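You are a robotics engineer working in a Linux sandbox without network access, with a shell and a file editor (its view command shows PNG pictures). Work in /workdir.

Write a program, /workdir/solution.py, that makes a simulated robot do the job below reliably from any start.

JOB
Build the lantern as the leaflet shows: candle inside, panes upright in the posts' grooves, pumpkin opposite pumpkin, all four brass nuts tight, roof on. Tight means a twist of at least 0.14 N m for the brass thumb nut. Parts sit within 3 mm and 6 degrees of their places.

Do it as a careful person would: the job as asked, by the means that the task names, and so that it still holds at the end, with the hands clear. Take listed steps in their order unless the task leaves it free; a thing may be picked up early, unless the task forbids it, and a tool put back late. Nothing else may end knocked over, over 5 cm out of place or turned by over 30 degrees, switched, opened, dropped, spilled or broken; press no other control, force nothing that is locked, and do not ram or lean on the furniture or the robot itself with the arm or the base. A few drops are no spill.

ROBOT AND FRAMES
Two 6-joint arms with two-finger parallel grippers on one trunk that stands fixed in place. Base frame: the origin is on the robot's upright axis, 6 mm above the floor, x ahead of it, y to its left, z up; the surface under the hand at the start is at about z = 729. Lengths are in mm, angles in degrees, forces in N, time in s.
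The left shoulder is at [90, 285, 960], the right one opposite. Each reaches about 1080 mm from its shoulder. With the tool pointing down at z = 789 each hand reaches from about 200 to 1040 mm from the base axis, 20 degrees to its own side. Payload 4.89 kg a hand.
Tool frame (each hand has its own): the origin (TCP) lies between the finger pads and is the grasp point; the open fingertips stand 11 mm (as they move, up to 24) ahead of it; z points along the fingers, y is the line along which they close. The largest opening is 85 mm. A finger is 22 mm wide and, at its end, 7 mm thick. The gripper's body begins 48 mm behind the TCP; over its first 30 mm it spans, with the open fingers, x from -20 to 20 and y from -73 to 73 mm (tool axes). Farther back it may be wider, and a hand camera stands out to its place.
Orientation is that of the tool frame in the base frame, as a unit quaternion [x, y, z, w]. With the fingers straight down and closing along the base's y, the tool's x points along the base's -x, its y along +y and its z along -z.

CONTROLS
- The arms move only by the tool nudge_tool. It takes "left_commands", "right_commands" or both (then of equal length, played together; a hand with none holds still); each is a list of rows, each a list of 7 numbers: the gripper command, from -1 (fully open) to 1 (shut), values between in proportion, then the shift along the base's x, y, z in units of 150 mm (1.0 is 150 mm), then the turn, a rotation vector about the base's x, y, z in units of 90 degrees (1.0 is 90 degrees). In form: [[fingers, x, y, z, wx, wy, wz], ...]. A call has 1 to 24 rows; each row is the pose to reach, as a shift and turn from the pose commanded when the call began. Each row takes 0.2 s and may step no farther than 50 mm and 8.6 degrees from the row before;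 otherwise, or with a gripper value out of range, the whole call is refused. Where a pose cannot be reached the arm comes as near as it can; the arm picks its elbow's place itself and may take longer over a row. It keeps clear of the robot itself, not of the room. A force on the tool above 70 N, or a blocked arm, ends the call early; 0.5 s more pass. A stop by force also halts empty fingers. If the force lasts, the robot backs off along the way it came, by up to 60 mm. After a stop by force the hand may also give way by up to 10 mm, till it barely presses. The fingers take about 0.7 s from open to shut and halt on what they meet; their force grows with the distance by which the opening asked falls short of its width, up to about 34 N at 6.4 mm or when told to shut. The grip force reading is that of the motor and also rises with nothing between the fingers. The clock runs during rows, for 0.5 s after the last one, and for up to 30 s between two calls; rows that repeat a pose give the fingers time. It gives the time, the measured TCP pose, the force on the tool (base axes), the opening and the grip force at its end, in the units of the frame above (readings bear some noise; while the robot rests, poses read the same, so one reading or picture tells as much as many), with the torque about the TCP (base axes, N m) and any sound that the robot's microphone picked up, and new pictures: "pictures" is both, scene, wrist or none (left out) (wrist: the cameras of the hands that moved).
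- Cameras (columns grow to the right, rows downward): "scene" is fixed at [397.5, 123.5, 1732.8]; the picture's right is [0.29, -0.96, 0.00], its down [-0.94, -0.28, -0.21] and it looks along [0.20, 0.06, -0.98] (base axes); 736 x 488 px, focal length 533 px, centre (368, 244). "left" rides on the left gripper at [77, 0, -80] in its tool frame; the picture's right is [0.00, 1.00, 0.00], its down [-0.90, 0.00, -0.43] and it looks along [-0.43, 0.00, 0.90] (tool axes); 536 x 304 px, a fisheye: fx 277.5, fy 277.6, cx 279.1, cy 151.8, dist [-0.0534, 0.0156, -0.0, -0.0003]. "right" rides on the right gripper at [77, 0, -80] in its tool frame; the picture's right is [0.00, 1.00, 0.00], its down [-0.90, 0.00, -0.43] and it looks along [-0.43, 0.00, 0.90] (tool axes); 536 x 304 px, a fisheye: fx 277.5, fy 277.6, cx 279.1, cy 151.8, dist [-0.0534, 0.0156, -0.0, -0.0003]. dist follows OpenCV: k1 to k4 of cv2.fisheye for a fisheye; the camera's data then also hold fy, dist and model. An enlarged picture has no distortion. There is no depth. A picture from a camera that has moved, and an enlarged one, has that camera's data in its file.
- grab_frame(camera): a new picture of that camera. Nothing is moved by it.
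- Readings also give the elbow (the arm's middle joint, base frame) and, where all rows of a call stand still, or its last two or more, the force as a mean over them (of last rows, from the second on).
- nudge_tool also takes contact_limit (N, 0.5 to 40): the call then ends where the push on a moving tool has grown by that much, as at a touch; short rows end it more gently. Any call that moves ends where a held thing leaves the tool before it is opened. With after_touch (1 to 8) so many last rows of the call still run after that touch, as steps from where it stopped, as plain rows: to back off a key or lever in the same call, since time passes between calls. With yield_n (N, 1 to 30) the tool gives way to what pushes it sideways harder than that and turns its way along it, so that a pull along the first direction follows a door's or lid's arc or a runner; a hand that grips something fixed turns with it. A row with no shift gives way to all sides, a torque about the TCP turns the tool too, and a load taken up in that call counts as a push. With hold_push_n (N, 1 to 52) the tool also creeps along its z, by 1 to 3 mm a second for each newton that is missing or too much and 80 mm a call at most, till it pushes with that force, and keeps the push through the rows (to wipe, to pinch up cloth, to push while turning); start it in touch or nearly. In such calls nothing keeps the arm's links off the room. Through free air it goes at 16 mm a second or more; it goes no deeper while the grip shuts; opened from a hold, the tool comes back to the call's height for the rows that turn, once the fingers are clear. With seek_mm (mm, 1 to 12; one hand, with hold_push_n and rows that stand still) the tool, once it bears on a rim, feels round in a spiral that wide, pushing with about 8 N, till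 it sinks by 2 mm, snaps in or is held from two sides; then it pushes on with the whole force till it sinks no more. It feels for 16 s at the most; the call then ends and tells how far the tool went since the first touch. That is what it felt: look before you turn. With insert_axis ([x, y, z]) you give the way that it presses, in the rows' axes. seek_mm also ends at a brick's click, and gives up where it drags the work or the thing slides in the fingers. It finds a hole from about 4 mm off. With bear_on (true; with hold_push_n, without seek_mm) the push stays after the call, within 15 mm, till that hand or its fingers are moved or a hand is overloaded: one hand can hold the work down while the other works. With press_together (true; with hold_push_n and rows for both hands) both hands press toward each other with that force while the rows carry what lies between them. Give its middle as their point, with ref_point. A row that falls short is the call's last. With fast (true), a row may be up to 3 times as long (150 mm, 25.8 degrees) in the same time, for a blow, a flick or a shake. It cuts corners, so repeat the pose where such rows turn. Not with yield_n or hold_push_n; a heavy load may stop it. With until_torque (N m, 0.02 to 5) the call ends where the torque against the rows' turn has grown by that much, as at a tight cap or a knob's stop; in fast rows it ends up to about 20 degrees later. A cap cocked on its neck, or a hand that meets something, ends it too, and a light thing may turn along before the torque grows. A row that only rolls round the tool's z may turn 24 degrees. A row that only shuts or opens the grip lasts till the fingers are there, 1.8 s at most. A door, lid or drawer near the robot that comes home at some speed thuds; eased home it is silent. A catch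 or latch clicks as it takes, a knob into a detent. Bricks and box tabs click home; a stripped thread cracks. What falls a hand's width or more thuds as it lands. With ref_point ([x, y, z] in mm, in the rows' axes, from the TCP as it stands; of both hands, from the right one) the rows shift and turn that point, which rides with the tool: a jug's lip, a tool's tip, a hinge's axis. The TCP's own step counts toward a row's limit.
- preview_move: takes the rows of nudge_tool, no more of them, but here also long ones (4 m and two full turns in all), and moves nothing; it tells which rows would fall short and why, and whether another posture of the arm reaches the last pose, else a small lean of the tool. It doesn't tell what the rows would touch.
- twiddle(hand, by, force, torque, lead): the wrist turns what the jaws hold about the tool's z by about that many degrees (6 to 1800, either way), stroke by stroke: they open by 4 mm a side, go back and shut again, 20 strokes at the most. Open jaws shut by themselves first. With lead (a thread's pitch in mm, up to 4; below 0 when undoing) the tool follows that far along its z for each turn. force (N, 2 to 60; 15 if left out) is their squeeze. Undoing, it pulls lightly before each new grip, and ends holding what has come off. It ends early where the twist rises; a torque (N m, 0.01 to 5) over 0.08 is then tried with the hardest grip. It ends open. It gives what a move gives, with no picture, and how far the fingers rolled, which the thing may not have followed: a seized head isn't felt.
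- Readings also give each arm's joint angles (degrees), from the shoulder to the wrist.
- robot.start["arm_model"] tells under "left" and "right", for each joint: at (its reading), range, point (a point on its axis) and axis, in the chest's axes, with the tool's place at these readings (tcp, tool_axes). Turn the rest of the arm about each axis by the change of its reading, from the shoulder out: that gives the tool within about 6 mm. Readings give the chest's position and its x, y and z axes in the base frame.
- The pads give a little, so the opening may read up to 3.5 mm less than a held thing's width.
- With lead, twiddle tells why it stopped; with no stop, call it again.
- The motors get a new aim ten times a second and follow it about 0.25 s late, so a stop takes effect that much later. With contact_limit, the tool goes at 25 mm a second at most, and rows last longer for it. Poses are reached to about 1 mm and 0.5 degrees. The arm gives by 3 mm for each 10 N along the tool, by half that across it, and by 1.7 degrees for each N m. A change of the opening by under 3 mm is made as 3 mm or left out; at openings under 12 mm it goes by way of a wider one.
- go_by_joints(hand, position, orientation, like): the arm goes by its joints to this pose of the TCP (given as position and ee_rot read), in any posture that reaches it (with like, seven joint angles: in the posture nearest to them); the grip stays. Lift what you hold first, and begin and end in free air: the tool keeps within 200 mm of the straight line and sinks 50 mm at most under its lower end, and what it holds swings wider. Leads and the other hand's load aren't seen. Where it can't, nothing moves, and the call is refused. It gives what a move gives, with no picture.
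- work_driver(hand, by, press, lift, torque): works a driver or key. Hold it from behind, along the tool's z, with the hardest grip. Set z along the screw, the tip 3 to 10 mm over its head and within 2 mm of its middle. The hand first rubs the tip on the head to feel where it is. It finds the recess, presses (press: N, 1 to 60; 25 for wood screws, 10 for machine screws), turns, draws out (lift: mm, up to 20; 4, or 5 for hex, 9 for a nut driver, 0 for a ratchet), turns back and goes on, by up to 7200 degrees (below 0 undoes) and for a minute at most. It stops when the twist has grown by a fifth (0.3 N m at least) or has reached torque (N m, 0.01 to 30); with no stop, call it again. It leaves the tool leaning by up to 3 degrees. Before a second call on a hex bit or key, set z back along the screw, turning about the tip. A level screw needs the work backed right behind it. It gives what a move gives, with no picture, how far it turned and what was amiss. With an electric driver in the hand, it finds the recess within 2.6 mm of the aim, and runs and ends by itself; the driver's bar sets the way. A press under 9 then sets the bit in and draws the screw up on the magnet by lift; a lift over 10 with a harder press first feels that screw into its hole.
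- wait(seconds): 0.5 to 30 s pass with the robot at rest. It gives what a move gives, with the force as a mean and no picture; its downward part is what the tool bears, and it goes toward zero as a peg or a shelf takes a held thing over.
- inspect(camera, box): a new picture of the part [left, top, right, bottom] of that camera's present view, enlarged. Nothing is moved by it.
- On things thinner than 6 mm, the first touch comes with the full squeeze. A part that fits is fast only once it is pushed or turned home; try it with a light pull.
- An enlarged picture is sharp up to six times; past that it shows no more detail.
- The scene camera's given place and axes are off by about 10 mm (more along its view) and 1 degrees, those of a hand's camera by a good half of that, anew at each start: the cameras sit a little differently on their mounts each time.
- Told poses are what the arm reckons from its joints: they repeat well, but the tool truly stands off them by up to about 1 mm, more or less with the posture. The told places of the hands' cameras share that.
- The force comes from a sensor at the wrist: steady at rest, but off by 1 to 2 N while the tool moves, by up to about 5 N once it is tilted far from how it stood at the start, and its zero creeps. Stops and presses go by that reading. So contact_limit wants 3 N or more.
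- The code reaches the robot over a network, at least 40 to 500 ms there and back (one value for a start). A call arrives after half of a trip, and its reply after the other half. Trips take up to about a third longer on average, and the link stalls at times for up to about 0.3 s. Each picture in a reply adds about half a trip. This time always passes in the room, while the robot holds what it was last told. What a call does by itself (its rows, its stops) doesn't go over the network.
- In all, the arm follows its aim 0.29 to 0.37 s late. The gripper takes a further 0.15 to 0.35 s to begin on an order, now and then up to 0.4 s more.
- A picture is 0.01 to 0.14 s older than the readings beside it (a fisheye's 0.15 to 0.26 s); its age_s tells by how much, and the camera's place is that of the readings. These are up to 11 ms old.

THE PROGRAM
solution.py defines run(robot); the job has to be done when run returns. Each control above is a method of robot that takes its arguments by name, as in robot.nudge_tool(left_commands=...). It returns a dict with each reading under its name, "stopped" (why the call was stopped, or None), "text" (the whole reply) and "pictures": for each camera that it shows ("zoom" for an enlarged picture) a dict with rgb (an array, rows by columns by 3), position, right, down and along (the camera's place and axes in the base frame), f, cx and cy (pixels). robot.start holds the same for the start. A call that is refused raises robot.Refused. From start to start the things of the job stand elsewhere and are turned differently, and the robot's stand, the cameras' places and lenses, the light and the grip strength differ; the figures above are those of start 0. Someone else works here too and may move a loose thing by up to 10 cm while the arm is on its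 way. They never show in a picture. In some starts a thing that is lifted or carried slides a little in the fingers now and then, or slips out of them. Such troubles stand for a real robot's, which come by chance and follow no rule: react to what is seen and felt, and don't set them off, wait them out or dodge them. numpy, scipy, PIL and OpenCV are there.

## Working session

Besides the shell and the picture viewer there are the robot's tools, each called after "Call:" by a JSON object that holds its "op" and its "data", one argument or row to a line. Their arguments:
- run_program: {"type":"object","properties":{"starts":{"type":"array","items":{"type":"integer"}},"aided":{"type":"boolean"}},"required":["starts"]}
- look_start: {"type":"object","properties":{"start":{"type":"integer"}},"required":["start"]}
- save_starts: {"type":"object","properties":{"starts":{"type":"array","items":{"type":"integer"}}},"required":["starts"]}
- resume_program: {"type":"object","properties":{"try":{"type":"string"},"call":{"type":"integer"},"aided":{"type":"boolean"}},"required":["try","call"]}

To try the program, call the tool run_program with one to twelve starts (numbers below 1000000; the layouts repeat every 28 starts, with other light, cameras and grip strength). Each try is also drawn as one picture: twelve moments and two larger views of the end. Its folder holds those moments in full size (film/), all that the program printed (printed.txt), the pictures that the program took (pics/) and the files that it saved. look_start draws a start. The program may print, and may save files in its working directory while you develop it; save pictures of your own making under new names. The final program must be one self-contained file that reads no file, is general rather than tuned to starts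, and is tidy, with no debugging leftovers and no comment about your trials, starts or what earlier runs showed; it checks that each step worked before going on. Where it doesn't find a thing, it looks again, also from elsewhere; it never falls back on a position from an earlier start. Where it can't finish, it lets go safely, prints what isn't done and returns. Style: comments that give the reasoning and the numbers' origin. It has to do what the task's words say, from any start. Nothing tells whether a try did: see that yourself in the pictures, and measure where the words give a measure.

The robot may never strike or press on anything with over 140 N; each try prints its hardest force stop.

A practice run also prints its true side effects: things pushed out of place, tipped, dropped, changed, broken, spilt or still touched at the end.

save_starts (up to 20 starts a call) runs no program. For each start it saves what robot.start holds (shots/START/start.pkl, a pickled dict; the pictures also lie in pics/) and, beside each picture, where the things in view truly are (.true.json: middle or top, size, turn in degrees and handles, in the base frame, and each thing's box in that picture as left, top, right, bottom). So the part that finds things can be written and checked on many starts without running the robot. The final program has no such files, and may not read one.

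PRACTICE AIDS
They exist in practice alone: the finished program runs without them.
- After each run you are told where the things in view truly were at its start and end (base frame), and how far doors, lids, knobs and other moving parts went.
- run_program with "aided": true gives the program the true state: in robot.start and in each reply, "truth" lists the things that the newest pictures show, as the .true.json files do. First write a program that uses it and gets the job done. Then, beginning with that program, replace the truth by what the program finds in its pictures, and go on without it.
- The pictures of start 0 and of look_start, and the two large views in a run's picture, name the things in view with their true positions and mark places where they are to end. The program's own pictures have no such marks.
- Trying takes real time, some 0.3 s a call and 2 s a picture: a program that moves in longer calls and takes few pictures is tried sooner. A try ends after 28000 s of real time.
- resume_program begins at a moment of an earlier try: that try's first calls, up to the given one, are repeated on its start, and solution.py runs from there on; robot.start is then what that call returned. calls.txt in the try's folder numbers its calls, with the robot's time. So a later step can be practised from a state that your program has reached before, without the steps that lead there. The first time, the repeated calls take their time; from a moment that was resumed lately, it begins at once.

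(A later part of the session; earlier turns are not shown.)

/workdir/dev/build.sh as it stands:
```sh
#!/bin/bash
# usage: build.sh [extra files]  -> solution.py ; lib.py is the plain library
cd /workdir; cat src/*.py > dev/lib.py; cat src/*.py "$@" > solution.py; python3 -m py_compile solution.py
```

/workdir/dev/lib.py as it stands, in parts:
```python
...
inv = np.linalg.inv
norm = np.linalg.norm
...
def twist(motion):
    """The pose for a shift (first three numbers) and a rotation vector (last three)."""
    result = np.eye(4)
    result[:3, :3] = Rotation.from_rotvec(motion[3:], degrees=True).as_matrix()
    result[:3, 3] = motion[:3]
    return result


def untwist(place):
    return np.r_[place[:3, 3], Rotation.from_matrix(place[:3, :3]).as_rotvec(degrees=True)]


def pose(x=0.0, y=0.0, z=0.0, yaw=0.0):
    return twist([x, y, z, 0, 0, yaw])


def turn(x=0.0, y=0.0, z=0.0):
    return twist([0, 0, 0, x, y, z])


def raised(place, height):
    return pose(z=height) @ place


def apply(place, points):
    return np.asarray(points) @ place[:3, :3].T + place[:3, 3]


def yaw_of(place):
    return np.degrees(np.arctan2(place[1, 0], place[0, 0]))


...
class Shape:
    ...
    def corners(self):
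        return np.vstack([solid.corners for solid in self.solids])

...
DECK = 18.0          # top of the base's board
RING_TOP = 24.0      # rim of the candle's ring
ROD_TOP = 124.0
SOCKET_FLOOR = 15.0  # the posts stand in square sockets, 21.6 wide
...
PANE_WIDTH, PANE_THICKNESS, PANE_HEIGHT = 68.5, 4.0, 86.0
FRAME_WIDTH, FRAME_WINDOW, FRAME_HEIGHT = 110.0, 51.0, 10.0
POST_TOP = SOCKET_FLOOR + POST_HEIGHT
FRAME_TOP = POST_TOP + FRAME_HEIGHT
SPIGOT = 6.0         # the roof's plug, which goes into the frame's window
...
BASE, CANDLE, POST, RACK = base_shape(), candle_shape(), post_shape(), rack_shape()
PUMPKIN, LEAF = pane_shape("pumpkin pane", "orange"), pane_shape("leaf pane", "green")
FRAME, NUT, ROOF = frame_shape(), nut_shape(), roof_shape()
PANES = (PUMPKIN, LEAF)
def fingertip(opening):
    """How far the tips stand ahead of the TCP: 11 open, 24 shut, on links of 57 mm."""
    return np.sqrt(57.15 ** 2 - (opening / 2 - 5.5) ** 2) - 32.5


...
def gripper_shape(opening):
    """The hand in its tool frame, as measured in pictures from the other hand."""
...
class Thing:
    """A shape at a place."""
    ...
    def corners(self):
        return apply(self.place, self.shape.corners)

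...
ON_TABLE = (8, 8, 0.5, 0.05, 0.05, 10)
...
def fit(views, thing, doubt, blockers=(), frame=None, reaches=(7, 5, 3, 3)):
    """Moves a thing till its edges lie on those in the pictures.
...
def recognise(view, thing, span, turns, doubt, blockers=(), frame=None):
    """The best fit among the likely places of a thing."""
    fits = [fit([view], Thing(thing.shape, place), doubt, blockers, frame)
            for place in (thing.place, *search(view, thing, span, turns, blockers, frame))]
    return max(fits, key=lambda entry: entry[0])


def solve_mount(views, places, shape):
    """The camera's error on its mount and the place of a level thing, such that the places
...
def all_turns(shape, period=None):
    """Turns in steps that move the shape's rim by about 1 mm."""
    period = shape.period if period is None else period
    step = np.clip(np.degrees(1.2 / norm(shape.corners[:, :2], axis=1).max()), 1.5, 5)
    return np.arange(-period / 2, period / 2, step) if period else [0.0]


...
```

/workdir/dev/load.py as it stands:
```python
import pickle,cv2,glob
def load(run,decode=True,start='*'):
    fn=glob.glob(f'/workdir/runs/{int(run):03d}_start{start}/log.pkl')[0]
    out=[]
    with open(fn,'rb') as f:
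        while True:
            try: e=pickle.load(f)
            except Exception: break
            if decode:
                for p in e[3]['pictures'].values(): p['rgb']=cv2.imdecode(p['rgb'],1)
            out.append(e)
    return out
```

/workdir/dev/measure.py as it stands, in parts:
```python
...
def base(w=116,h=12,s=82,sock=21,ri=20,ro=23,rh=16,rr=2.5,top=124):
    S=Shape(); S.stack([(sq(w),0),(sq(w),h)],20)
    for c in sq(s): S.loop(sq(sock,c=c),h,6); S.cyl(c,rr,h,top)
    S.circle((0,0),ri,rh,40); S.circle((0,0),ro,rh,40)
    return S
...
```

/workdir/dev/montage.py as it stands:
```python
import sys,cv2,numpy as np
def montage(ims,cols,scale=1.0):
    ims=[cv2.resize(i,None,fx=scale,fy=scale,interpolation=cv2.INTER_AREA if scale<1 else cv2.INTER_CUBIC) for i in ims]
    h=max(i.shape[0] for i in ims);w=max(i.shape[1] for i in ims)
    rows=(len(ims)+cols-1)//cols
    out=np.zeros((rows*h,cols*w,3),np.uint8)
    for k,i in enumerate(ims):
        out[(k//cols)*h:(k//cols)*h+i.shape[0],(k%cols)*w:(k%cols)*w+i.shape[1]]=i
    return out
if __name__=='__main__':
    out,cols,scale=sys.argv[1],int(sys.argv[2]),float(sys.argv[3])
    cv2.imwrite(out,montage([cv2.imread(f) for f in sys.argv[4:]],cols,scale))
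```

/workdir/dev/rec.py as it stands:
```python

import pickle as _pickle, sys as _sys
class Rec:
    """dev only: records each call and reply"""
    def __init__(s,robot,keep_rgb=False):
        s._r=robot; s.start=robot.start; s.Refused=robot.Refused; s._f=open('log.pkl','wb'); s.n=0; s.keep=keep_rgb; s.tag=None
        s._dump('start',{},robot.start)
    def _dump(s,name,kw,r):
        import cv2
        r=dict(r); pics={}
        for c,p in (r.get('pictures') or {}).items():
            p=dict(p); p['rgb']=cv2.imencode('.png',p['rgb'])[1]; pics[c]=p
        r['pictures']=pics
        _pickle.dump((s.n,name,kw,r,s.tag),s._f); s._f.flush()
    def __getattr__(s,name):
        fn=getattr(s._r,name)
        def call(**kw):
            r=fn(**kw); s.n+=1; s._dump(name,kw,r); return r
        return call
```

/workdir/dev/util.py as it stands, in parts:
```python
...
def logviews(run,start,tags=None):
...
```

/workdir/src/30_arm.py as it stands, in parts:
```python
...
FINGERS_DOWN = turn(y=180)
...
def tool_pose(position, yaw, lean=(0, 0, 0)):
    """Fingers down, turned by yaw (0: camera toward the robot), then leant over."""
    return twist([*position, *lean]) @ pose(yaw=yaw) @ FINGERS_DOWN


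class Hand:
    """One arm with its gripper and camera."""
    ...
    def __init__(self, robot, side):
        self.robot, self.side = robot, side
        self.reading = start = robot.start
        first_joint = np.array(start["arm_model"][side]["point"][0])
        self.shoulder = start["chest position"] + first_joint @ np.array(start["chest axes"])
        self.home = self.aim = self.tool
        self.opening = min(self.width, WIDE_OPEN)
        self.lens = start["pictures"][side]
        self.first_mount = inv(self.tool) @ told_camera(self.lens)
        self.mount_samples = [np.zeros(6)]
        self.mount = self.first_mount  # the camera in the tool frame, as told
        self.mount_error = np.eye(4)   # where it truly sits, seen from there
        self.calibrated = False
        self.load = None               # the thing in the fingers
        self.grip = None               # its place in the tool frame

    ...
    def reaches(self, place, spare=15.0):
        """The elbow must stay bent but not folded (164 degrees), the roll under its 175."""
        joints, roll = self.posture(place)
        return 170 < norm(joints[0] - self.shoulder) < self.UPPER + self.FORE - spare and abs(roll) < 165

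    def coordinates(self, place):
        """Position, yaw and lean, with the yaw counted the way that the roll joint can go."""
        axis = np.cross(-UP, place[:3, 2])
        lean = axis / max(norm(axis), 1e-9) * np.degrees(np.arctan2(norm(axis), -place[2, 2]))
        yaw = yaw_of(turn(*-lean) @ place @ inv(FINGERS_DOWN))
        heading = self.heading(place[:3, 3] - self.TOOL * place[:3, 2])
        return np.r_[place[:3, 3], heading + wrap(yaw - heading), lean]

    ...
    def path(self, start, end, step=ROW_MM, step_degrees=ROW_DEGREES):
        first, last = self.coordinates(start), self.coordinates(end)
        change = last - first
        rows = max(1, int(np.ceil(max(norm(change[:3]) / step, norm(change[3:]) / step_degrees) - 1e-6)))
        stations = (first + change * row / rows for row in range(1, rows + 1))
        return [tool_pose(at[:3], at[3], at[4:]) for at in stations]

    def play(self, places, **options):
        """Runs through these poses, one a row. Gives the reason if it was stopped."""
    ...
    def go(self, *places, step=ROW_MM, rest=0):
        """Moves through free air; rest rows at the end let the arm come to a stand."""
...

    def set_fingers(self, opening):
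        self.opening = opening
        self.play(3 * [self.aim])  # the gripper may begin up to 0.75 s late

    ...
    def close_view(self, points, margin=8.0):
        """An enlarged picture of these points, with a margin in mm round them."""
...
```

View /workdir/tmp/m1.png

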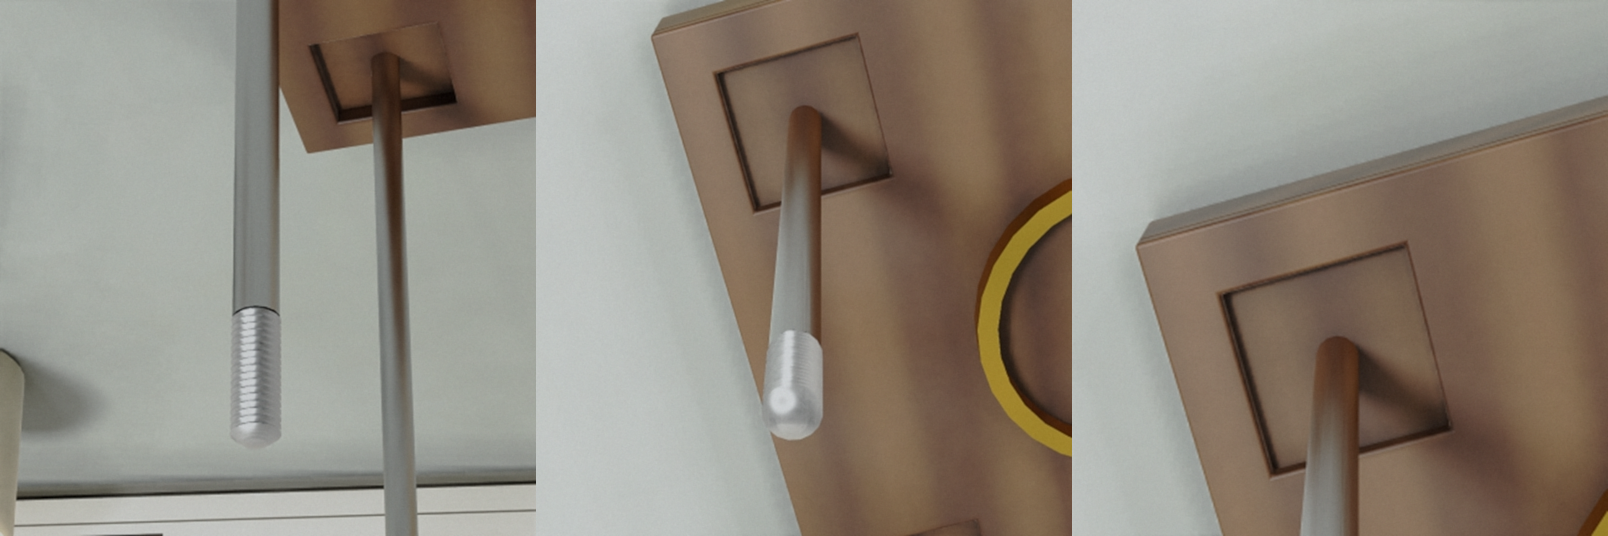

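```bash
cd /workdir && cat > src/40_job.py <<'E'
# ---------------------------------------------------------------- the job

CRUISE = 175.0  # an empty hand's TCP over the table: its tips clear the finished lantern
CARRY = 155.0   # the foot of a carried part: 30 over the rods, which it then does not hide


class Handling:
    """How a part is gripped, and at which heights over its seat it may catch."""

    def __init__(self, width, tips, yaws, catches, aside=0.0):
        self.width, self.catches = width, catches
        self.grasps = [tool_pose((0, aside, tips + fingertip(width)), yaw) for yaw in yaws]
        if aside:
            self.grasps = [quarter @ grasp for quarter in QUARTERS for grasp in self.grasps]


QUARTERS = [turn(z=90 * k) for k in range(4)]
PANE_HANDLING = Handling(PANE_THICKNESS, 56.0, (0, 180), (POST_TOP - DECK,))
HANDLING = {
    CANDLE: Handling(38.0, 16.0, range(0, 360, 15), (RING_TOP - DECK,)),
    POST: Handling(20.0, 58.0, range(0, 360, 90), (ROD_TOP - SOCKET_FLOOR, DECK - SOCKET_FLOOR)),
    PUMPKIN: PANE_HANDLING,
    LEAF: PANE_HANDLING,
    FRAME: Handling(29.5, 1.5, (0, 180), (ROD_TOP - POST_TOP,), aside=(FRAME_WIDTH + FRAME_WINDOW) / 4),
    NUT: Handling(18.5, 3.0, range(0, 360, 45), (ROD_TOP - FRAME_TOP,)),
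    ROOF: Handling(17.0, 24.5, range(0, 360, 15), (SPIGOT,)),
}


def equivalents(shape, place):
    return [place @ turn(z=angle) for angle in range(0, 360, shape.period or 15)]


def clearance(place, opening, things):
    gripper = Thing(gripper_shape(round(opening)), place)
    near = [thing.skin for thing in things if norm((thing.middle - place[:3, 3])[:2]) < 220]
    return gripper.distance(np.vstack(near)).min() if near else np.inf


class Job:
    def __init__(self, robot):
        self.robot = robot
        self.left, self.right = Hand(robot, "left"), Hand(robot, "right")
        self.table = 735.0
        self.loose, self.base, self.built = [], None, []

    @property
    def lantern(self):
        return [self.base] + [Thing(shape, self.base.place @ seat) for shape, seat in self.built]

    def others(self, thing):
        return [other for other in self.loose + self.lantern
                if other is not thing and norm(other.middle - thing.middle) < 220]

    def over(self, place, height=CRUISE):
        return raised(place, self.table + height - place[2, 3])

    def calibrate(self, hand, thing):
        views, places = [], []
        for distance, yaw, lean, aside in ((280, 0, 0, 0), (250, -70, 0, 0), (300, -130, 0, 0), (330, -60, 25, 0),
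                                           (300, 0, 0, 120), (420, 0, 0, 0), (300, 0, -15, 0), (330, 0, 30, 0),
                                           (300, 0, 0, -120), (330, 60, 25, 0), (300, 130, 0, 0), (250, 70, 0, 0),
                                           (220, 0, 0, 0)):
            tool = turn(z=yaw) @ turn(y=-lean) @ FINGERS_DOWN
            tool[:3, 3] = thing.middle - apply(tool @ hand.mount, [-aside, 0, distance])
            if not hand.reaches(tool):
                continue
            hand.go(tool, rest=2)
            view = hand.close_view(thing.corners, 15)
            quality, place = recognise(view, thing, 20, [0] if views else all_turns(thing.shape), (8, 8, 10, 1, 1, 3))
            if quality > 0.5:
                thing.place = place
                views.append(view)
                places.append(place)
        hand.mount_error, thing.place = solve_mount(views, places, thing.shape)
        print("calibrated", len(views), untwist(hand.mount_error), untwist(thing.place))

    def find(self, hand, thing):
        hand.go(self.over(tool_pose(thing.middle - [30, 0, 0], 0)), rest=1)
        view = hand.close_view(thing.corners, 18)
        quality, thing.place = recognise(view, thing, 14, all_turns(thing.shape), ON_TABLE, self.others(thing))
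        print("found", thing.shape.name, round(quality, 2), untwist(thing.place))

    def plan(self, hand, thing, seats):
        handling = HANDLING[thing.shape]

        def cost(place, obstacles):
            if not (hand.reaches(place) and hand.reaches(self.over(place))):
                return np.inf
            room = clearance(place, handling.width + 12, obstacles)
            return (hand.coordinates(place)[3] / 90) ** 2 + max(0, 12 - room) ** 2 / 8

        options = []
        for grasp in handling.grasps:
            options.append((cost(thing.place @ grasp, self.others(thing)), grasp))
        options = sorted(options, key=lambda option: option[0])[:4]
        options = [(price + cost(self.base.place @ variant @ grasp, self.others(self.base) + [self.base]), grasp, variant, seat)
                   for price, grasp in options for seat in seats for variant in equivalents(thing.shape, seat)]
        return min(options, key=lambda option: option[0])[1:]

    def pick(self, hand, thing, grasp):
        handling = HANDLING[thing.shape]
        top = thing.shape.corners[:, 2].max()
        above = top + 10 + 25 - grasp[2, 3]
        hand.opening = handling.width + 12
        hand.go(self.over(thing.place @ grasp), raised(thing.place @ grasp, above), rest=1)
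        view = hand.close_view(thing.corners)
        before = thing.place
        quality, thing.place = recognise(view, thing, 3, [0], ON_TABLE, self.others(thing))
        print("  again", round(quality, 2), untwist(inv(before) @ thing.place))
        hand.go(thing.place @ grasp, step=12)
        hand.settle(thing.place @ grasp, np.zeros(3))
        hand.set_fingers(0)
        print("  width", hand.width, "force", hand.force, untwist(inv(thing.place @ grasp) @ hand.tool))
        view = hand.close_view(thing.corners)
        quality, thing.place = recognise(view, thing, 3, [0], (2, 2, 0.3, 0.3, 0.1, 2), self.others(thing))
        hand.load, hand.grip = thing, inv(view.tool) @ thing.place
        print("  gripped", round(quality, 2), untwist(hand.grip @ grasp))
        self.loose.remove(thing)
        hand.go(raised(hand.aim, 25), step=8)
        hand.go(raised(hand.aim, self.table + CARRY - 25 - thing.place[2, 3]), step=25)

    def measure_load(self, hand):
        thing = hand.load
        thing.place = hand.tool @ hand.grip
        view = hand.close_view(thing.corners)
        thing.place = view.tool @ hand.grip
        quality, place = fit([view], thing, (3, 0.3, 3, 0.3, 5, 0.3), frame=view.tool)
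        print("  load", round(quality, 2), untwist(inv(view.tool) @ place @ inv(hand.grip)), "foot", (place - thing.place)[:3, 3], hand.width)

    def measure_lantern(self, hand):
        view = hand.close_view(self.base.corners)
        blockers = self.others(self.base) + ([Thing(hand.load.shape, view.tool @ hand.grip)] if hand.load else [])
        before = self.base.place
        quality, self.base.place = recognise(view, self.base, 6, [0], (4, 4, 0.02, 0.005, 0.005, 3), blockers)
        print("  lantern", round(quality, 2), untwist(inv(before) @ self.base.place)[[0, 1, 5]])

    def insert(self, hand, seat):
        shape = hand.load.shape
        handling = HANDLING[shape]
        entry = handling.catches[0]

        def tool_at(height):
            return raised(self.base.place @ seat @ inv(hand.grip), height)

        hand.go(tool_at(CARRY - seat[2, 3]), step=30, rest=1)
        self.measure_load(hand)
        self.measure_lantern(hand)
        hand.go(tool_at(entry + 4), step=15)
        hand.settle(tool_at(entry + 4), hand.grip[:3, 3])
        self.measure_load(hand)
        heights, height = [], entry + 4
        while height > -3:
            gap = min(height - catch for catch in (*handling.catches, 0) if height - catch > -3.01)
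            height -= np.clip(gap - 4, 1, 20)
            heights.append(height)
        stopped = hand.play([tool_at(height) for height in heights], contact_limit=4)
        print("  lowered", untwist(inv(self.base.place @ seat) @ hand.tool @ hand.grip), hand.force, hand.torque, (stopped or "")[:60])

    def release(self, hand):
        hand.set_fingers(HANDLING[hand.load.shape].width + 12)
        hand.load = None
        hand.go(self.over(hand.aim, CRUISE + 20), step=20, rest=1)

    def install(self, shape, seats):
        hand = self.left
        thing = min((thing for thing in self.loose if thing.shape is shape), key=lambda thing: norm(thing.middle - self.base.middle))
        self.find(hand, thing)
        grasp, variant, seat = self.plan(hand, thing, seats)
        self.pick(hand, thing, grasp)
        self.insert(hand, variant)
        if shape is NUT:
            self.tighten(hand)
        self.release(hand)
        self.built.append((shape, variant))
        self.measure_lantern(hand)
        part = self.lantern[-1]
        view = hand.close_view(part.corners)
        quality, place = recognise(view, part, 2, [0], (1, 1, 2, 1, 1, 3), self.lantern[:-1])
        print("  sits", round(quality, 2), untwist(inv(part.place) @ place), hand.reading["clock"])
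        seats[:] = [other for other in seats if other is not seat]


E
python3 - <<'E'
s=open('/workdir/src/30_arm.py').read()
s=s.replace('''    def set_fingers(self''','''    def settle(self, target, point):
        """Brings a point of the tool to rest on its aim. The joints move in steps worth about
        1 mm and ignore less, but land within 0.3 mm after a quick hop."""
        log = []
        for attempt in range(5):
            miss, twisted = apply(self.tool - target, point), untwist(self.tool @ inv(target))[3:]
            log.append(f"{miss} {twisted}")
            if norm(miss[:2]) < 0.3 and norm(twisted) < 0.2:
                break
            aside = pose(*apply(turn(z=45 + 90 * attempt), [3, 0, 3])) @ target @ turn(0.6, 0.6, 0.6)
            self.play(3 * [aside] + 2 * [target])
        print("  settle", *log)

    def set_fingers(self''')
open('/workdir/src/30_arm.py','w').write(s)
E
cat > dev/hooks.py <<'E'

import json as _json
np.set_printoptions(precision=2,suppress=True,linewidth=200,formatter={'float':lambda x:f'{x:.2f}'})
def true_things(job):
    NAMES={'lantern base':BASE,'grooved post':POST,'pumpkin pane':PUMPKIN,'leaf pane':LEAF,'battery candle':CANDLE,'lantern frame':FRAME,'lantern roof':ROOF,'brass thumb nut':NUT}
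    T=[]
    for t in job.robot.start['truth']:
        s=NAMES[t['name']]; th=Thing(s,pose(*t['centre'][:2],t['foot_top_z'][0],t['yaw']+22.5*(s is NUT)))
        if all(norm(o.middle-th.middle)>3 for o in T): T.append(th)
    P=[t for t in T if t.shape in PANES]
    T.append(Thing(RACK,pose(*(np.mean([p.place[:3,3] for p in P],0)-[0,0,6]),yaw_of(P[0].place))))
    return T
E
cat > tmp/exp.py <<'E'
def run(robot):
    import os
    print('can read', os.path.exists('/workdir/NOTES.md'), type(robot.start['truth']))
    job=Job(Rec(robot))
    R=job.right
    R.go(tool_pose(R.shoulder+[300,-180,140],0))
    T=true_things(job); job.base=[t for t in T if t.shape is BASE][0]; job.loose=[t for t in T if t is not job.base]
    job.calibrate(job.left,job.base); job.table=job.base.place[2,3]
    for t in job.loose: t.place[2,3]=job.table+6*(t.shape in PANES)
    job.install(CANDLE,[pose(z=DECK)])
    seats=[q@pose(-40.2,-40.2,SOCKET_FLOOR) for q in QUARTERS]
    while seats: job.install(POST,seats)
    for sh,k in((PUMPKIN,0),(LEAF,1)):
        seats=[q@pose(0,-40.2,DECK) for q in QUARTERS[k::2]]
        while seats: job.install(sh,seats)
    job.install(FRAME,[pose(z=POST_TOP)])
E
dev/build.sh dev/rec.py dev/hooks.py tmp/exp.py; python3 - <<'E'
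import sys; sys.path.insert(0,'/workdir/dev')
from load import load
for r in (3,4,5):
    try:
        t=load(r,False)[0][3].get('truth'); print(r,type(t),str(t)[:300])
    except Exception as e: print(r,e)
E
```

```text
3 list index out of range
4 list index out of range
5 <class 'list'> [{'name': 'lantern base', 'centre': [567.0, 238.0, 792.0], 'size': [116.0, 116.0, 124.0], 'yaw': 14.0, 'tilt': 0, 'foot_top_z': [730.0, 855.0]}, {'name': 'grooved post', 'centre': [560.0, 469.0, 775.0], 'size': [20.0, 20.0, 90.0], 'yaw': -83.0, 'tilt': 0, 'foot_top_z': [730.0, 820.0]}, {'name': 'gro
```

Call:
{"op": "run_program", "data": {
  "starts": [0],
  "aided": true
}}

```text
start 0: the program ran to its end; ended at 507 s after 294 calls; force stops 0; side effects: none; picture: runs/009_start0/film.png
truly, at the start (base frame, mm): lantern base middle [554.0, 93.0, 791.0], turned -45.0 degrees; grooved post middle [491.0, 405.0, 774.0], turned -82.0 degrees; grooved post middle [585.0, 523.0, 774.0], turned 22.0 degrees; grooved post middle [757.0, 448.0, 774.0], turned -89.0 degrees; grooved post middle [706.0, 506.0, 774.0], turned 177.0 degrees; pumpkin pane middle [579.0, 304.0, 778.0], turned -127.0 degrees; leaf pane middle [544.0, 330.0, 778.0], turned -127.0 degrees; pumpkin pane middle [614.0, 277.0, 778.0], turned -127.0 degrees; leaf pane middle [649.0, 250.0, 778.0], turned -127.0 degrees; battery candle middle [694.0, 26.0, 759.0], turned 180.0 degrees; lantern frame middle [621.0, -90.0, 734.0], turned -6.0 degrees; lantern roof middle [736.0, -44.0, 749.0], turned 88.0 degrees; brass thumb nut middle [706.0, 145.0, 738.0], turned -146.0 degrees; brass thumb nut middle [369.0, -21.0, 738.0], turned -86.0 degrees; brass thumb nut middle [570.0, -184.0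, 738.0], turned 92.0 degrees; brass thumb nut middle [755.0, 85.0, 738.0], turned -169.0 degrees
truly, at the end (base frame, mm): lantern base middle [553.0, 93.0, 791.0], turned -45.0 degrees; grooved post middle [552.0, 150.0, 788.0], turned -135.0 degrees; grooved post middle [553.0, 36.0, 788.0], turned 44.0 degrees; grooved post middle [496.0, 93.0, 788.0], turned -44.0 degrees; grooved post middle [609.0, 93.0, 788.0], turned 136.0 degrees; pumpkin pane middle [580.0, 122.0, 789.0], turned 135.0 degrees; leaf pane middle [523.0, 121.0, 789.0], turned -134.0 degrees; pumpkin pane middle [525.0, 65.0, 789.0], turned 136.0 degrees; leaf pane middle [581.0, 64.0, 789.0], turned -135.0 degrees; battery candle middle [552.0, 94.0, 777.0], turned -175.0 degrees; lantern frame middle [554.0, 93.0, 838.0], turned -44.0 degrees; lantern roof middle [736.0, -44.0, 749.0], turned 88.0 degrees; brass thumb nut middle [706.0, 145.0, 738.0], turned -146.0 degrees; brass thumb nut middle [369.0, -21.0, 738.0], turned -86.0 degrees; brass thumb nut middle [570.0, -184.0, 738.0], turned 92.0 degrees; brass thumb nut middle [755.0, 85.0, 738.0], turned -169.0 degrees
.02 -0.16 -0.06 0.05 -0.04] foot [-0.20 -0.06 0.16] 3.8
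  lantern 0.74 [0.42 -0.28 0.00]
  settle [0.18 0.30 -0.06] [-0.05 -0.17 -0.05] [-0.32 0.60 0.04] [-0.05 -0.17 -0.05] [-0.32 0.60 -0.06] [-0.05 -0.17 -0.05] [0.13 0.16 0.14] [-0.00 -0.27 -0.05] [-0.03 0.32 -0.06] [0.04 -0.38 -0.20]
  load 0.74 [-0.27 0.03 0.30 -0.06 -0.28 -0.04] foot [0.39 0.55 -0.30] 3.8
  lowered [-0.35 0.48 -0.46 0.30 0.15 -0.09] [0.20 -0.30 0.80] [0.03 0.05 0.00] stopped in row 19 (left hand): the force on the tool changed
  lantern 0.78 [-0.03 0.07 -0.05]
  sits 1.0 [0.62 0.54 0.52 0.10 -0.03 0.01] 422.7
found leaf pane 0.94 [543.40 330.57 733.71 -0.00 -0.01 -127.52]
  again 0.84 [-0.18 0.09 0.16 0.01 0.00 0.03]
  settle [-0.17 0.13 0.19] [0.21 0.37 -0.19] [-0.27 -0.07 -0.01] [0.06 0.16 0.32] [-0.37 0.43 -0.21] [-0.09 0.21 -0.04] [-0.47 0.53 -0.11] [-0.09 0.21 -0.04] [-0.37 0.63 -0.01] [-0.09 0.21 -0.04]
  width 3.8 force [0.77 -0.65 0.04] [-0.27 0.68 -0.19 -0.01 0.26 -0.11]
  gripped 0.84 [0.11 -0.17 -0.08 0.04 -0.21 0.50]
  load 0.86 [-0.23 -0.06 -0.02 0.02 0.23 0.11] foot [0.01 -0.12 0.02] 3.8
  lantern 0.7 [-0.11 -0.13 -0.02]
  settle [0.14 0.33 0.09] [0.03 0.03 0.15] [-0.32 0.69 -0.01] [0.08 -0.07 0.15] [-0.50 0.48 0.09] [-0.07 -0.01 0.15] [-0.56 -0.10 -0.01] [-0.06 0.24 0.04] [-0.56 0.00 -0.11] [-0.06 0.24 0.04]
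  load 0.89 [-0.26 -0.08 0.00 0.03 0.19 0.15] foot [0.08 -0.08 -0.01] 3.8
  lowered [0.19 -0.63 -0.51 -0.19 -0.06 0.04] [0.20 -0.80 0.70] [0.16 -0.04 0.00] stopped in row 19 (left hand): the force on the tool changed
  lantern 0.75 [-0.20 0.14 0.10]
  sits 1.0 [1.81 -0.33 0.45 0.05 -0.03 0.32] 472.8
found frame 0.94 [621.27 -90.96 728.48 -0.00 -0.00 -6.11]
  again 0.96 [-0.20 0.10 0.08 -0.00 0.01 -0.04]
  settle [-0.20 0.02 -0.16] [-0.01 -0.24 -0.04] [-0.10 0.32 -0.36] [-0.00 -0.12 -0.16] [0.10 0.32 -0.26] [-0.01 -0.24 -0.04] [0.10 0.22 -0.06] [-0.12 -0.12 0.07]
  width 29.7 force [-0.03 -0.40 0.11] [-0.08 0.23 0.06 0.10 -0.13 -0.07]
  gripped 0.93 [0.06 0.03 -0.11 -0.02 0.13 0.07]
  load 0.93 [0.03 -0.03 -0.08 -0.04 0.02 -0.01] foot [-0.03 0.02 0.06] 29.7
  lantern 0.64 [0.46 0.04 0.55]
  settle [0.14 0.08 -0.36] [-0.13 -0.19 0.23] [0.14 0.09 -0.07] [0.06 -0.02 -0.02]
  load 0.89 [0.04 -0.02 -0.10 -0.05 0.03 -0.01] foot [-0.03 0.03 0.07] 29.7
  lowered [0.20 0.25 0.60 -0.04 -0.02 -0.02] [0.30 -0.30 1.10] [0.07 0.02 -0.01] stopped in row 16 (left hand): the force on the tool changed
  lantern 0.6 [-0.23 -0.27 -0.11]
  sits 0.87 [0.32 0.55 0.64 0.05 0.12 0.04] 506.6
```

```bash
cd /workdir; grep -v settle runs/009_start0/printed.txt | cut -c1-150 | head -62; python3 - <<'E'
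import sys; sys.path.insert(0,'/workdir/dev')
from load import load
L=load(9,False)
t=0
for n,name,kw,r,tag in L[52:82]:
    print(n,name,len(kw.get('left_commands',[])),round(r['clock']-t,1) if 'clock' in r else None,end='; '); t=r.get('clock',t)
E
```

```text
can read True <class 'list'>
calibrated 13 [-1.25 1.55 -11.62 0.49 -0.36 0.09] [553.68 92.29 728.03 0.00 0.00 -44.67]
found candle 0.79 [695.15 26.20 728.10 0.01 -0.01 -176.76]
  again 0.87 [0.84 0.58 0.02 0.01 0.01 6.53]
  width 38.1 force [0.18 -0.02 0.57] [0.18 -0.02 -0.45 -0.10 0.07 -0.07]
  gripped 0.84 [-0.36 0.06 0.23 0.08 -0.12 0.05]
  load 0.82 [-0.02 -0.03 0.03 0.03 -0.06 0.00] foot [0.01 -0.08 -0.03] 38.1
  lantern 0.87 [-0.11 0.03 -0.02]
  load 0.79 [-0.00 -0.04 0.06 0.02 0.03 0.00] foot [-0.05 -0.03 -0.06] 38.1
  lowered [0.34 -0.46 -0.10 -0.04 0.13 -0.03] [0.10 -0.60 1.20] [0.04 0.00 0.01] stopped in row 13 (left hand): the force on the tool changed
  lantern 0.82 [-0.02 -0.05 0.05]
  sits 0.61 [0.30 0.10 1.55 1.25 0.60 -0.45] 94.5
found post 0.91 [491.44 405.07 728.38 0.00 0.04 -82.09]
  again 0.92 [0.04 -0.18 0.35 -0.02 -0.00 0.30]
  width 19.9 force [0.59 0.02 0.10] [0.28 -0.24 -0.09 0.13 0.08 -0.05]
  gripped 0.8 [-0.16 -0.02 -0.27 -0.38 -0.09 0.41]
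  load 0.6 [-0.80 0.09 0.52 0.18 0.49 -0.02] foot [-0.05 -0.19 -0.52] 19.9
  lantern 0.82 [0.10 0.05 -0.12]
  load 0.61 [-1.26 0.14 1.11 0.16 0.65 -0.05] foot [0.16 -0.31 -1.11] 19.9
  lowered [0.28 -0.32 3.26 -0.15 -0.22 0.15] [0.60 -0.20 1.40] [0.06 0.08 0.00] stopped in row 20 (left hand): the force on the tool changed
  lantern 0.85 [0.05 -0.04 0.16]
  sits 0.87 [0.51 -0.48 -0.14 -0.30 0.02 0.04] 144.2
found post 0.96 [757.13 447.97 728.38 -0.01 0.01 -89.22]
  again 0.93 [-0.09 -0.02 0.44 -0.02 -0.01 0.19]
  width 19.9 force [-0.07 -0.27 0.61] [-0.14 -0.18 -0.11 -0.13 0.08 0.05]
  gripped 0.78 [0.47 0.04 0.10 0.15 -0.05 0.24]
  load 0.72 [0.07 0.09 -0.14 0.01 -0.02 0.05] foot [-0.08 0.02 0.14] 19.9
  lantern 0.87 [-0.29 -0.04 -0.07]
  load 0.74 [0.16 0.10 -0.25 -0.01 -0.04 0.04] foot [-0.15 -0.00 0.25] 19.9
  lowered [0.37 0.31 0.30 0.31 -0.13 0.09] [0.70 -0.10 0.90] [-0.02 0.07 0.00] stopped in row 22 (left hand): the force on the tool changed
  lantern 0.89 [-0.11 0.28 0.03]
  sits 0.89 [0.22 -0.04 -0.36 -0.15 0.03 0.20] 192.0
found post 0.88 [585.51 522.83 728.07 0.02 0.02 21.65]
  again 0.93 [-0.02 0.13 0.41 -0.01 0.02 0.07]
  width 19.9 force [0.12 -0.21 0.26] [0.05 -0.14 -0.24 -0.33 -0.10 0.26]
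  gripped 0.85 [-0.11 0.16 -0.06 0.46 0.09 -0.05]
  load 0.82 [-1.04 -0.03 0.80 -0.12 0.54 -0.02] foot [0.07 0.29 -0.79] 19.9
  lantern 0.85 [0.12 -0.18 0.03]
  load 0.82 [-1.05 -0.03 0.81 -0.12 0.54 -0.03] foot [0.08 0.29 -0.80] 19.9
  lowered [0.09 -0.24 3.05 -0.05 0.17 -0.04] [0.70 -0.50 0.70] [0.04 0.05 -0.02] stopped in row 21 (left hand): the force on the tool changed
  lantern 0.87 [0.07 0.09 0.00]
  sits 0.9 [0.35 -0.07 2.77 -0.01 0.71 -0.06] 235.0
found post 0.87 [706.15 506.07 728.23 0.03 -0.02 176.39]
  again 0.76 [0.52 0.22 0.27 -0.00 -0.02 0.24]
  width 19.9 force [0.42 -0.11 0.36] [-0.01 0.04 -0.03 -0.10 -0.04 -0.04]
  gripped 0.65 [-0.38 0.17 0.14 0.17 0.11 -0.07]
  load 0.72 [-1.27 -0.07 1.00 -0.04 0.65 0.13] foot [0.24 -0.23 -0.99] 19.9
  lantern 0.85 [-0.20 -0.16 0.15]
  load 0.7 [-1.28 -0.08 1.01 -0.05 0.65 0.13] foot [0.24 -0.24 -1.00] 19.9
  lowered [-0.13 0.02 -0.04 0.02 -0.05 -0.38] [0.20 -0.10 0.80] [0.04 0.05 0.01] stopped in row 23 (left hand): the force on the tool changed
  lantern 0.87 [0.02 0.27 0.11]
  sits 0.73 [0.31 0.25 0.04 -0.02 -0.13 -0.64] 281.7
found pumpkin pane 0.97 [614.18 276.66 733.60 -0.00 -0.00 -127.49]
  again 0.96 [-0.73 -0.54 -0.27 -0.02 -0.00 -0.01]
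  width 3.8 force [0.50 -0.89 0.25] [-0.44 -0.01 -0.03 -0.08 0.20 -0.22]
  gripped 0.77 [0.19 0.32 -0.04 0.02 -0.26 -0.29]
  load 0.86 [0.81 -0.29 -0.59 -0.06 -0.13 0.30] foot [-0.59 0.29 0.59] 3.8
  lantern 0.74 [0.08 -0.27 -0.16]
  load 0.85 [0.44 -0.28 -0.16 -0.10 -0.54 0.28] foot [0.12 -0.33 0.16] 3.8
  lowered [0.26 -0.47 -1.23 -0.22 -0.08 0.25] [0.50 -0.30 0.80] [0.00 0.04 0.00] stopped in row 19 (left hand): the force on the tool changed
  lantern 0.81 [-0.73 -0.39 -0.64]
  sits 0.94 [0.04 -0.29 1.76 0.04 -0.05 0.50] 333.8
52 nudge_tool 13 90.1; 53 nudge_tool 3 1.9; 54 nudge_tool 8 2.5; 55 inspect 0 None; 56 inspect 0 None; 57 nudge_tool 9 3.4; 58 inspect 0 None; 59 nudge_tool 5 2.6; 60 inspect 0 None; 61 nudge_tool 4 2.0; 62 nudge_tool 5 1.9; 63 nudge_tool 5 1.9; 64 nudge_tool 5 1.9; 65 nudge_tool 5 1.9; 66 nudge_tool 5 1.9; 67 nudge_tool 3 1.9; 68 inspect 0 None; 69 nudge_tool 4 2.0; 70 nudge_tool 6 2.1; 71 nudge_tool 10 2.9; 72 inspect 0 None; 73 inspect 0 None; 74 nudge_tool 2 1.9; 75 nudge_tool 5 2.0; 76 nudge_tool 5 1.9; 77 nudge_tool 5 1.9; 78 nudge_tool 5 1.8; 79 nudge_tool 5 1.9; 80 inspect 0 None; 81 nudge_tool 23 7.9; 
```

View /workdir/runs/009_start0/film.png

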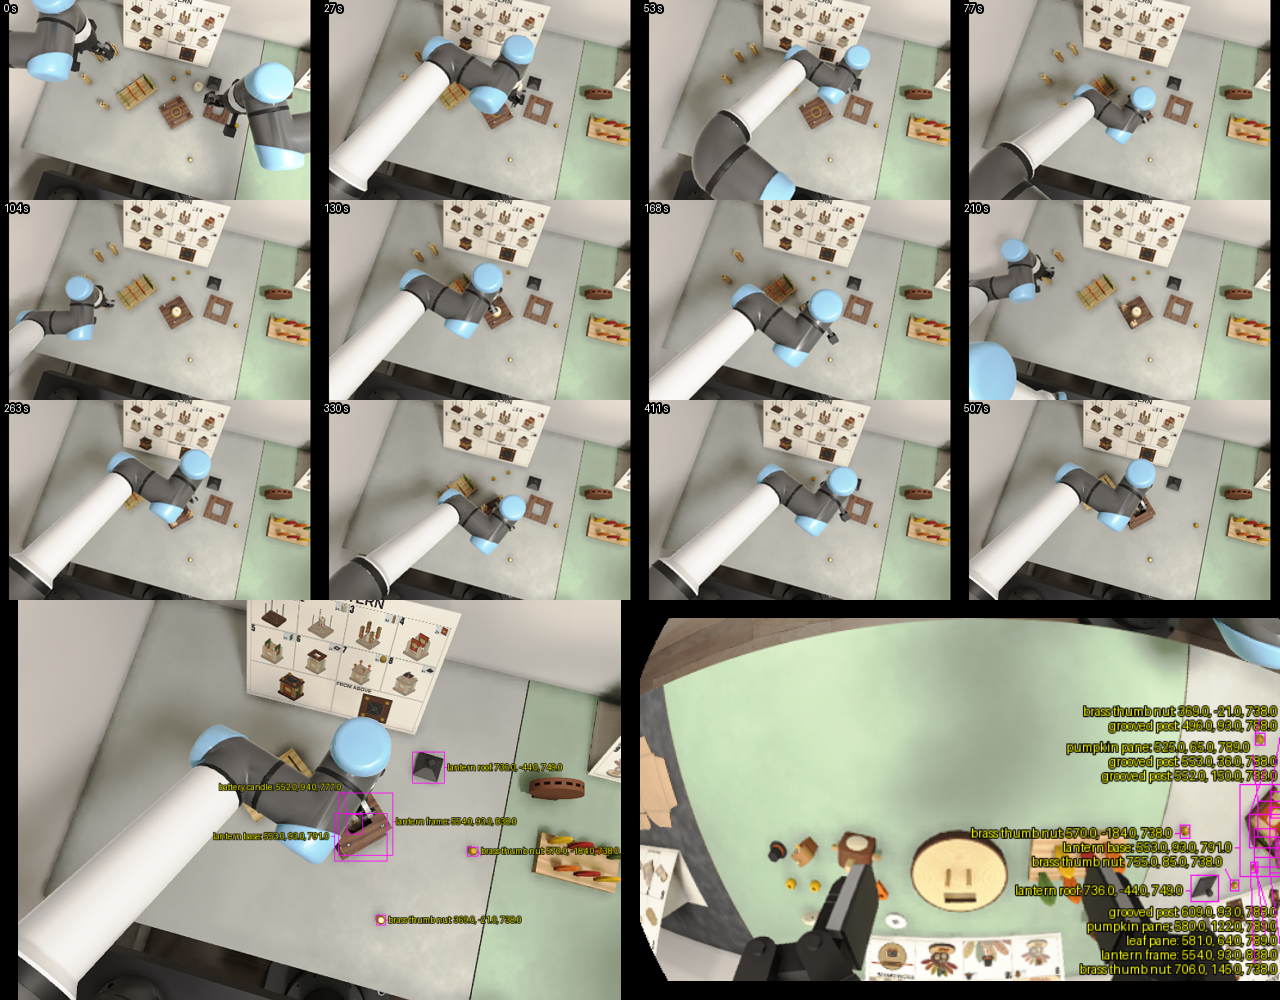

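```bash
cd /workdir && cat > tmp/a.py <<'E'
import sys,time; sys.path.insert(0,'/workdir/dev')
from util import *
vs=logviews(9,0); vs[0].hand.mount_error=twist([-1.25,1.55,-11.62,0.49,-0.36,0.09])
print([v.n for v in vs])
vs=vs[13:]
ims=[]
for k,sh in ((1,POST),(5,PUMPKIN),(9,FRAME)):
    for j in (3,4,5):
        ims.append(vs[8*k+j].picture['rgb'][...,::-1])
cv2.imwrite('tmp/m1.png',montage(ims,3,.9))
E
python3 tmp/a.py
```

```text
[3, 5, 7, 9, 11, 13, 15, 17, 19, 21, 23, 25, 27, 29, 31, 39, 43, 44, 51, 55, 56, 58, 60, 68, 72, 73, 80, 84, 85, 87, 89, 95, 99, 100, 107, 111, 112, 114, 116, 124, 128, 129, 131, 135, 136, 138, 140, 145, 149, 150, 157, 161, 162, 164, 166, 174, 178, 179, 186, 190, 191, 193, 195, 203, 207, 208, 212, 216, 217, 219, 221, 225, 229, 230, 237, 241, 242, 244, 246, 254, 258, 259, 266, 270, 271, 273, 275, 281, 285, 286, 289, 293, 294]
```

View /workdir/tmp/m1.png

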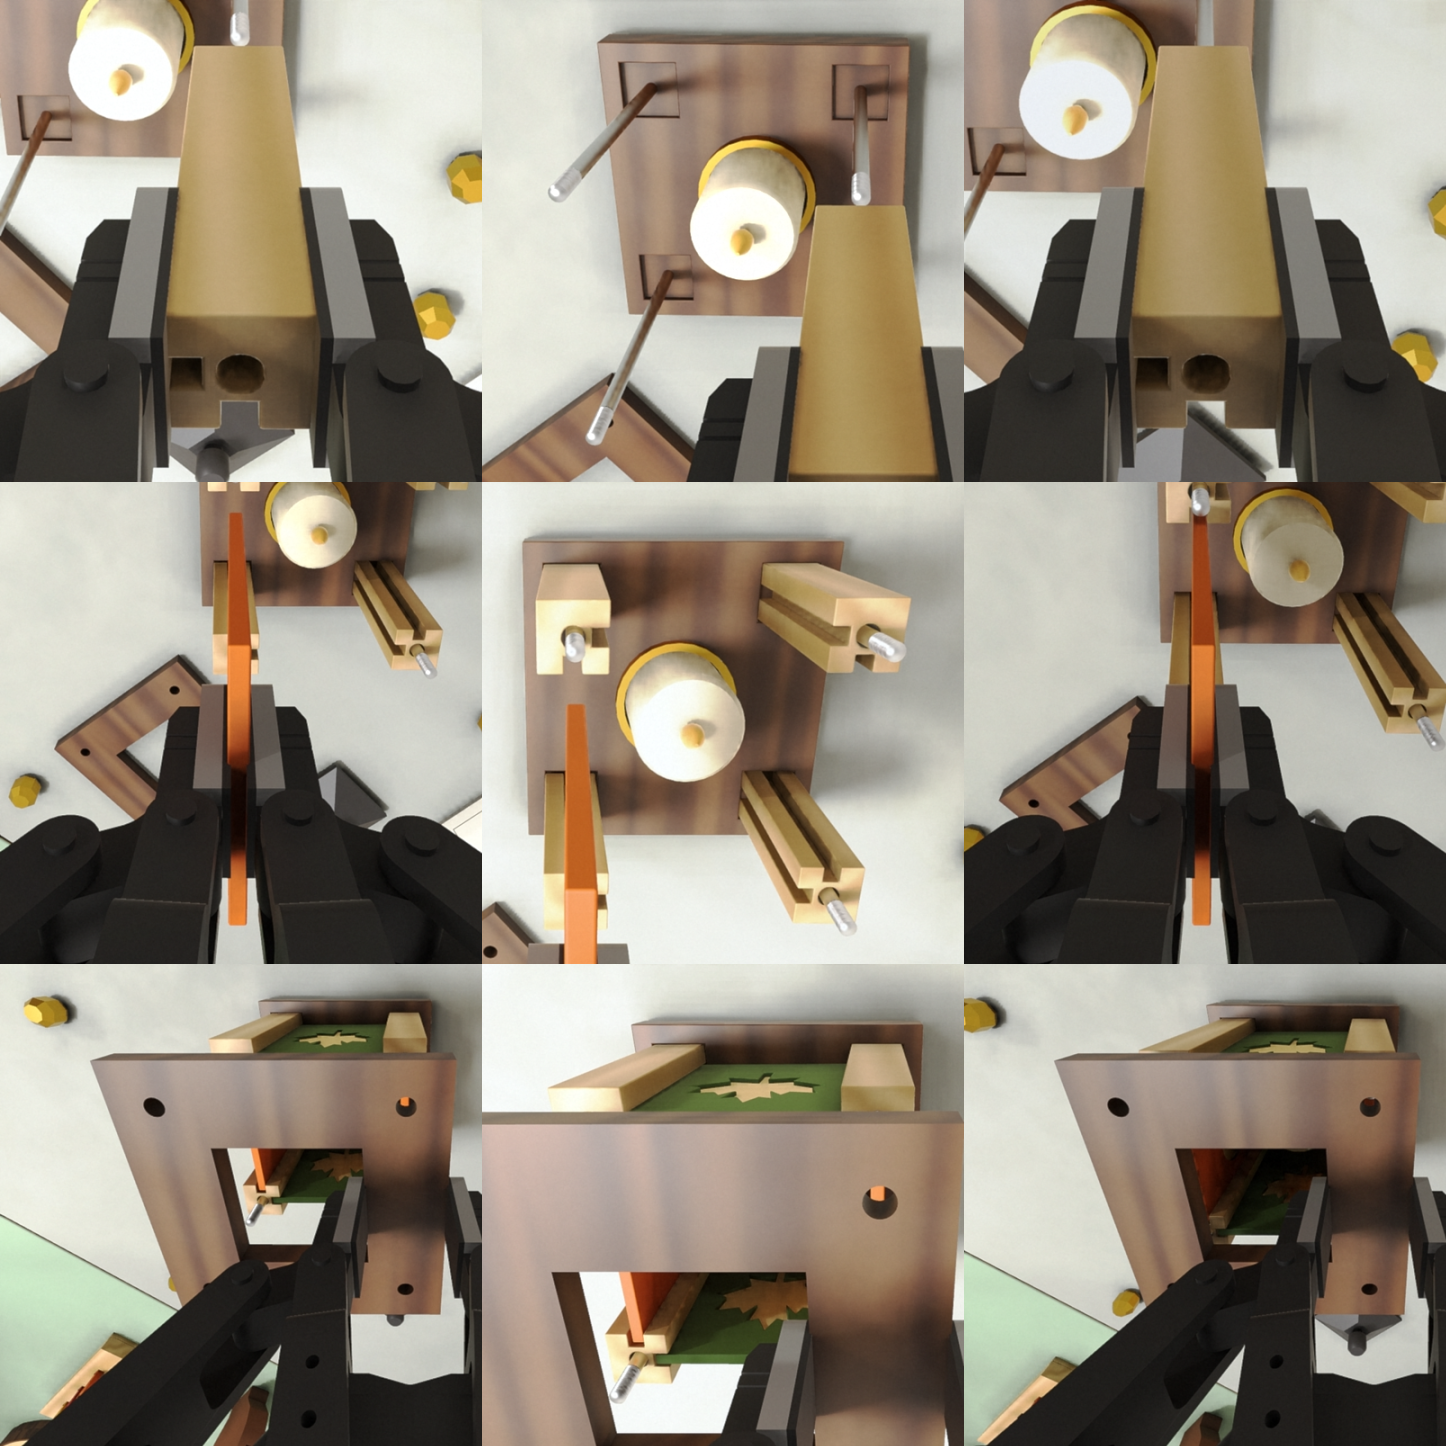

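```bash
cd /workdir && cat >> dev/hooks.py <<'E'
SHAPES={s.name:s for s in (BASE,POST,PUMPKIN,LEAF,CANDLE,FRAME,ROOF,NUT,RACK)}
E
cat > tmp/exp.py <<'E'
def tighten(self,hand):
    def show(tag):
        r=hand.reading
        print(tag,'nut',untwist(inv(self.base.place)@hand.tool@hand.grip),'F',hand.force,'T',hand.torque,hand.width,r['left_joint angles'][-1],r['clock'],'|',r['text'][:330].replace('\n',' '))
    show('touch')
    for k in range(6):
        hand.reading=self.robot.twiddle(hand='left',by=(90,360,1800,1800,1800,1800)[k],force=15,torque=0.22,lead=0.8); hand.aim=hand.tool
        show('tw'); hand.close_view(Thing(NUT,hand.tool@hand.grip).corners,15)
        if k>=2 and hand.reading['stopped']: break
def run(robot):
    job=Job(Rec(robot)); Job.tighten=tighten
    job.left.mount_error=twist([-1.25,1.55,-11.62,0.49,-0.36,0.09]); job.table=728.03
    job.base=Thing(BASE,pose(553,93,job.table,-45))
    job.built=[(CANDLE,pose(z=DECK))]+[(POST,q@pose(-40,-40,SOCKET_FLOOR)) for q in QUARTERS]+[(LEAF,q@pose(0,-40,DECK)) for q in QUARTERS]+[(FRAME,pose(z=POST_TOP))]
    job.loose=[Thing(NUT,pose(706,145,job.table)),Thing(NUT,pose(755,85,job.table)),Thing(ROOF,pose(736,-44,job.table))]
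    job.measure_lantern(job.left)
    seats=[q@pose(-40,-40,FRAME_TOP) for q in QUARTERS]
    job.install(NUT,seats)
E
dev/build.sh dev/rec.py dev/hooks.py tmp/exp.py
```

```text
(no output)
```

Call:
{"op": "resume_program", "data": {
  "try": "009_start0",
  "call": 294,
  "aided": true
}}

```text
start 0: the program crashed; ended at 507 s after 0 calls; force stops 0; side effects: none; picture: runs/010_start0/film.png
truly, at the start (base frame, mm): lantern base middle [554.0, 93.0, 791.0], turned -45.0 degrees; grooved post middle [491.0, 405.0, 774.0], turned -82.0 degrees; grooved post middle [585.0, 523.0, 774.0], turned 22.0 degrees; grooved post middle [757.0, 448.0, 774.0], turned -89.0 degrees; grooved post middle [706.0, 506.0, 774.0], turned 177.0 degrees; pumpkin pane middle [579.0, 304.0, 778.0], turned -127.0 degrees; leaf pane middle [544.0, 330.0, 778.0], turned -127.0 degrees; pumpkin pane middle [614.0, 277.0, 778.0], turned -127.0 degrees; leaf pane middle [649.0, 250.0, 778.0], turned -127.0 degrees; battery candle middle [694.0, 26.0, 759.0], turned 180.0 degrees; lantern frame middle [621.0, -90.0, 734.0], turned -6.0 degrees; lantern roof middle [736.0, -44.0, 749.0], turned 88.0 degrees; brass thumb nut middle [706.0, 145.0, 738.0], turned -146.0 degrees; brass thumb nut middle [369.0, -21.0, 738.0], turned -86.0 degrees; brass thumb nut middle [570.0, -184.0, 738.0], turned 92.0 degrees; brass thumb nut middle [755.0, 85.0, 738.0], turned -169.0 degrees
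truly, at the end (base frame, mm): lantern base middle [553.0, 93.0, 791.0], turned -45.0 degrees; grooved post middle [552.0, 150.0, 788.0], turned -135.0 degrees; grooved post middle [553.0, 36.0, 788.0], turned 44.0 degrees; grooved post middle [496.0, 93.0, 788.0], turned -44.0 degrees; grooved post middle [609.0, 93.0, 788.0], turned 136.0 degrees; pumpkin pane middle [580.0, 122.0, 789.0], turned 135.0 degrees; leaf pane middle [523.0, 121.0, 789.0], turned -134.0 degrees; pumpkin pane middle [525.0, 65.0, 789.0], turned 136.0 degrees; leaf pane middle [581.0, 64.0, 789.0], turned -135.0 degrees; battery candle middle [552.0, 94.0, 777.0], turned -175.0 degrees; lantern frame middle [554.0, 93.0, 838.0], turned -44.0 degrees; lantern roof middle [736.0, -44.0, 749.0], turned 88.0 degrees; brass thumb nut middle [706.0, 145.0, 738.0], turned -146.0 degrees; brass thumb nut middle [369.0, -21.0, 738.0], turned -86.0 degrees; brass thumb nut middle [570.0, -184.0, 738.0], turned 92.0 degrees; brass thumb nut middle [755.0, 85.0, 738.0], turned -169.0 degrees
Traceback (most recent call last):
  File "solution.py", line 1060, in run
    job=Job(Rec(robot)); Job.tighten=tighten
  File "solution.py", line 877, in __init__
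    self.left, self.right = Hand(robot, "left"), Hand(robot, "right")
                            ~~~~^^^^^^^^^^^^^^^
  File "solution.py", line 700, in __init__
    self.lens = start["pictures"][side]
                ~~~~~~~~~~~~~~~~~^^^^^^
KeyError: 'left'
```

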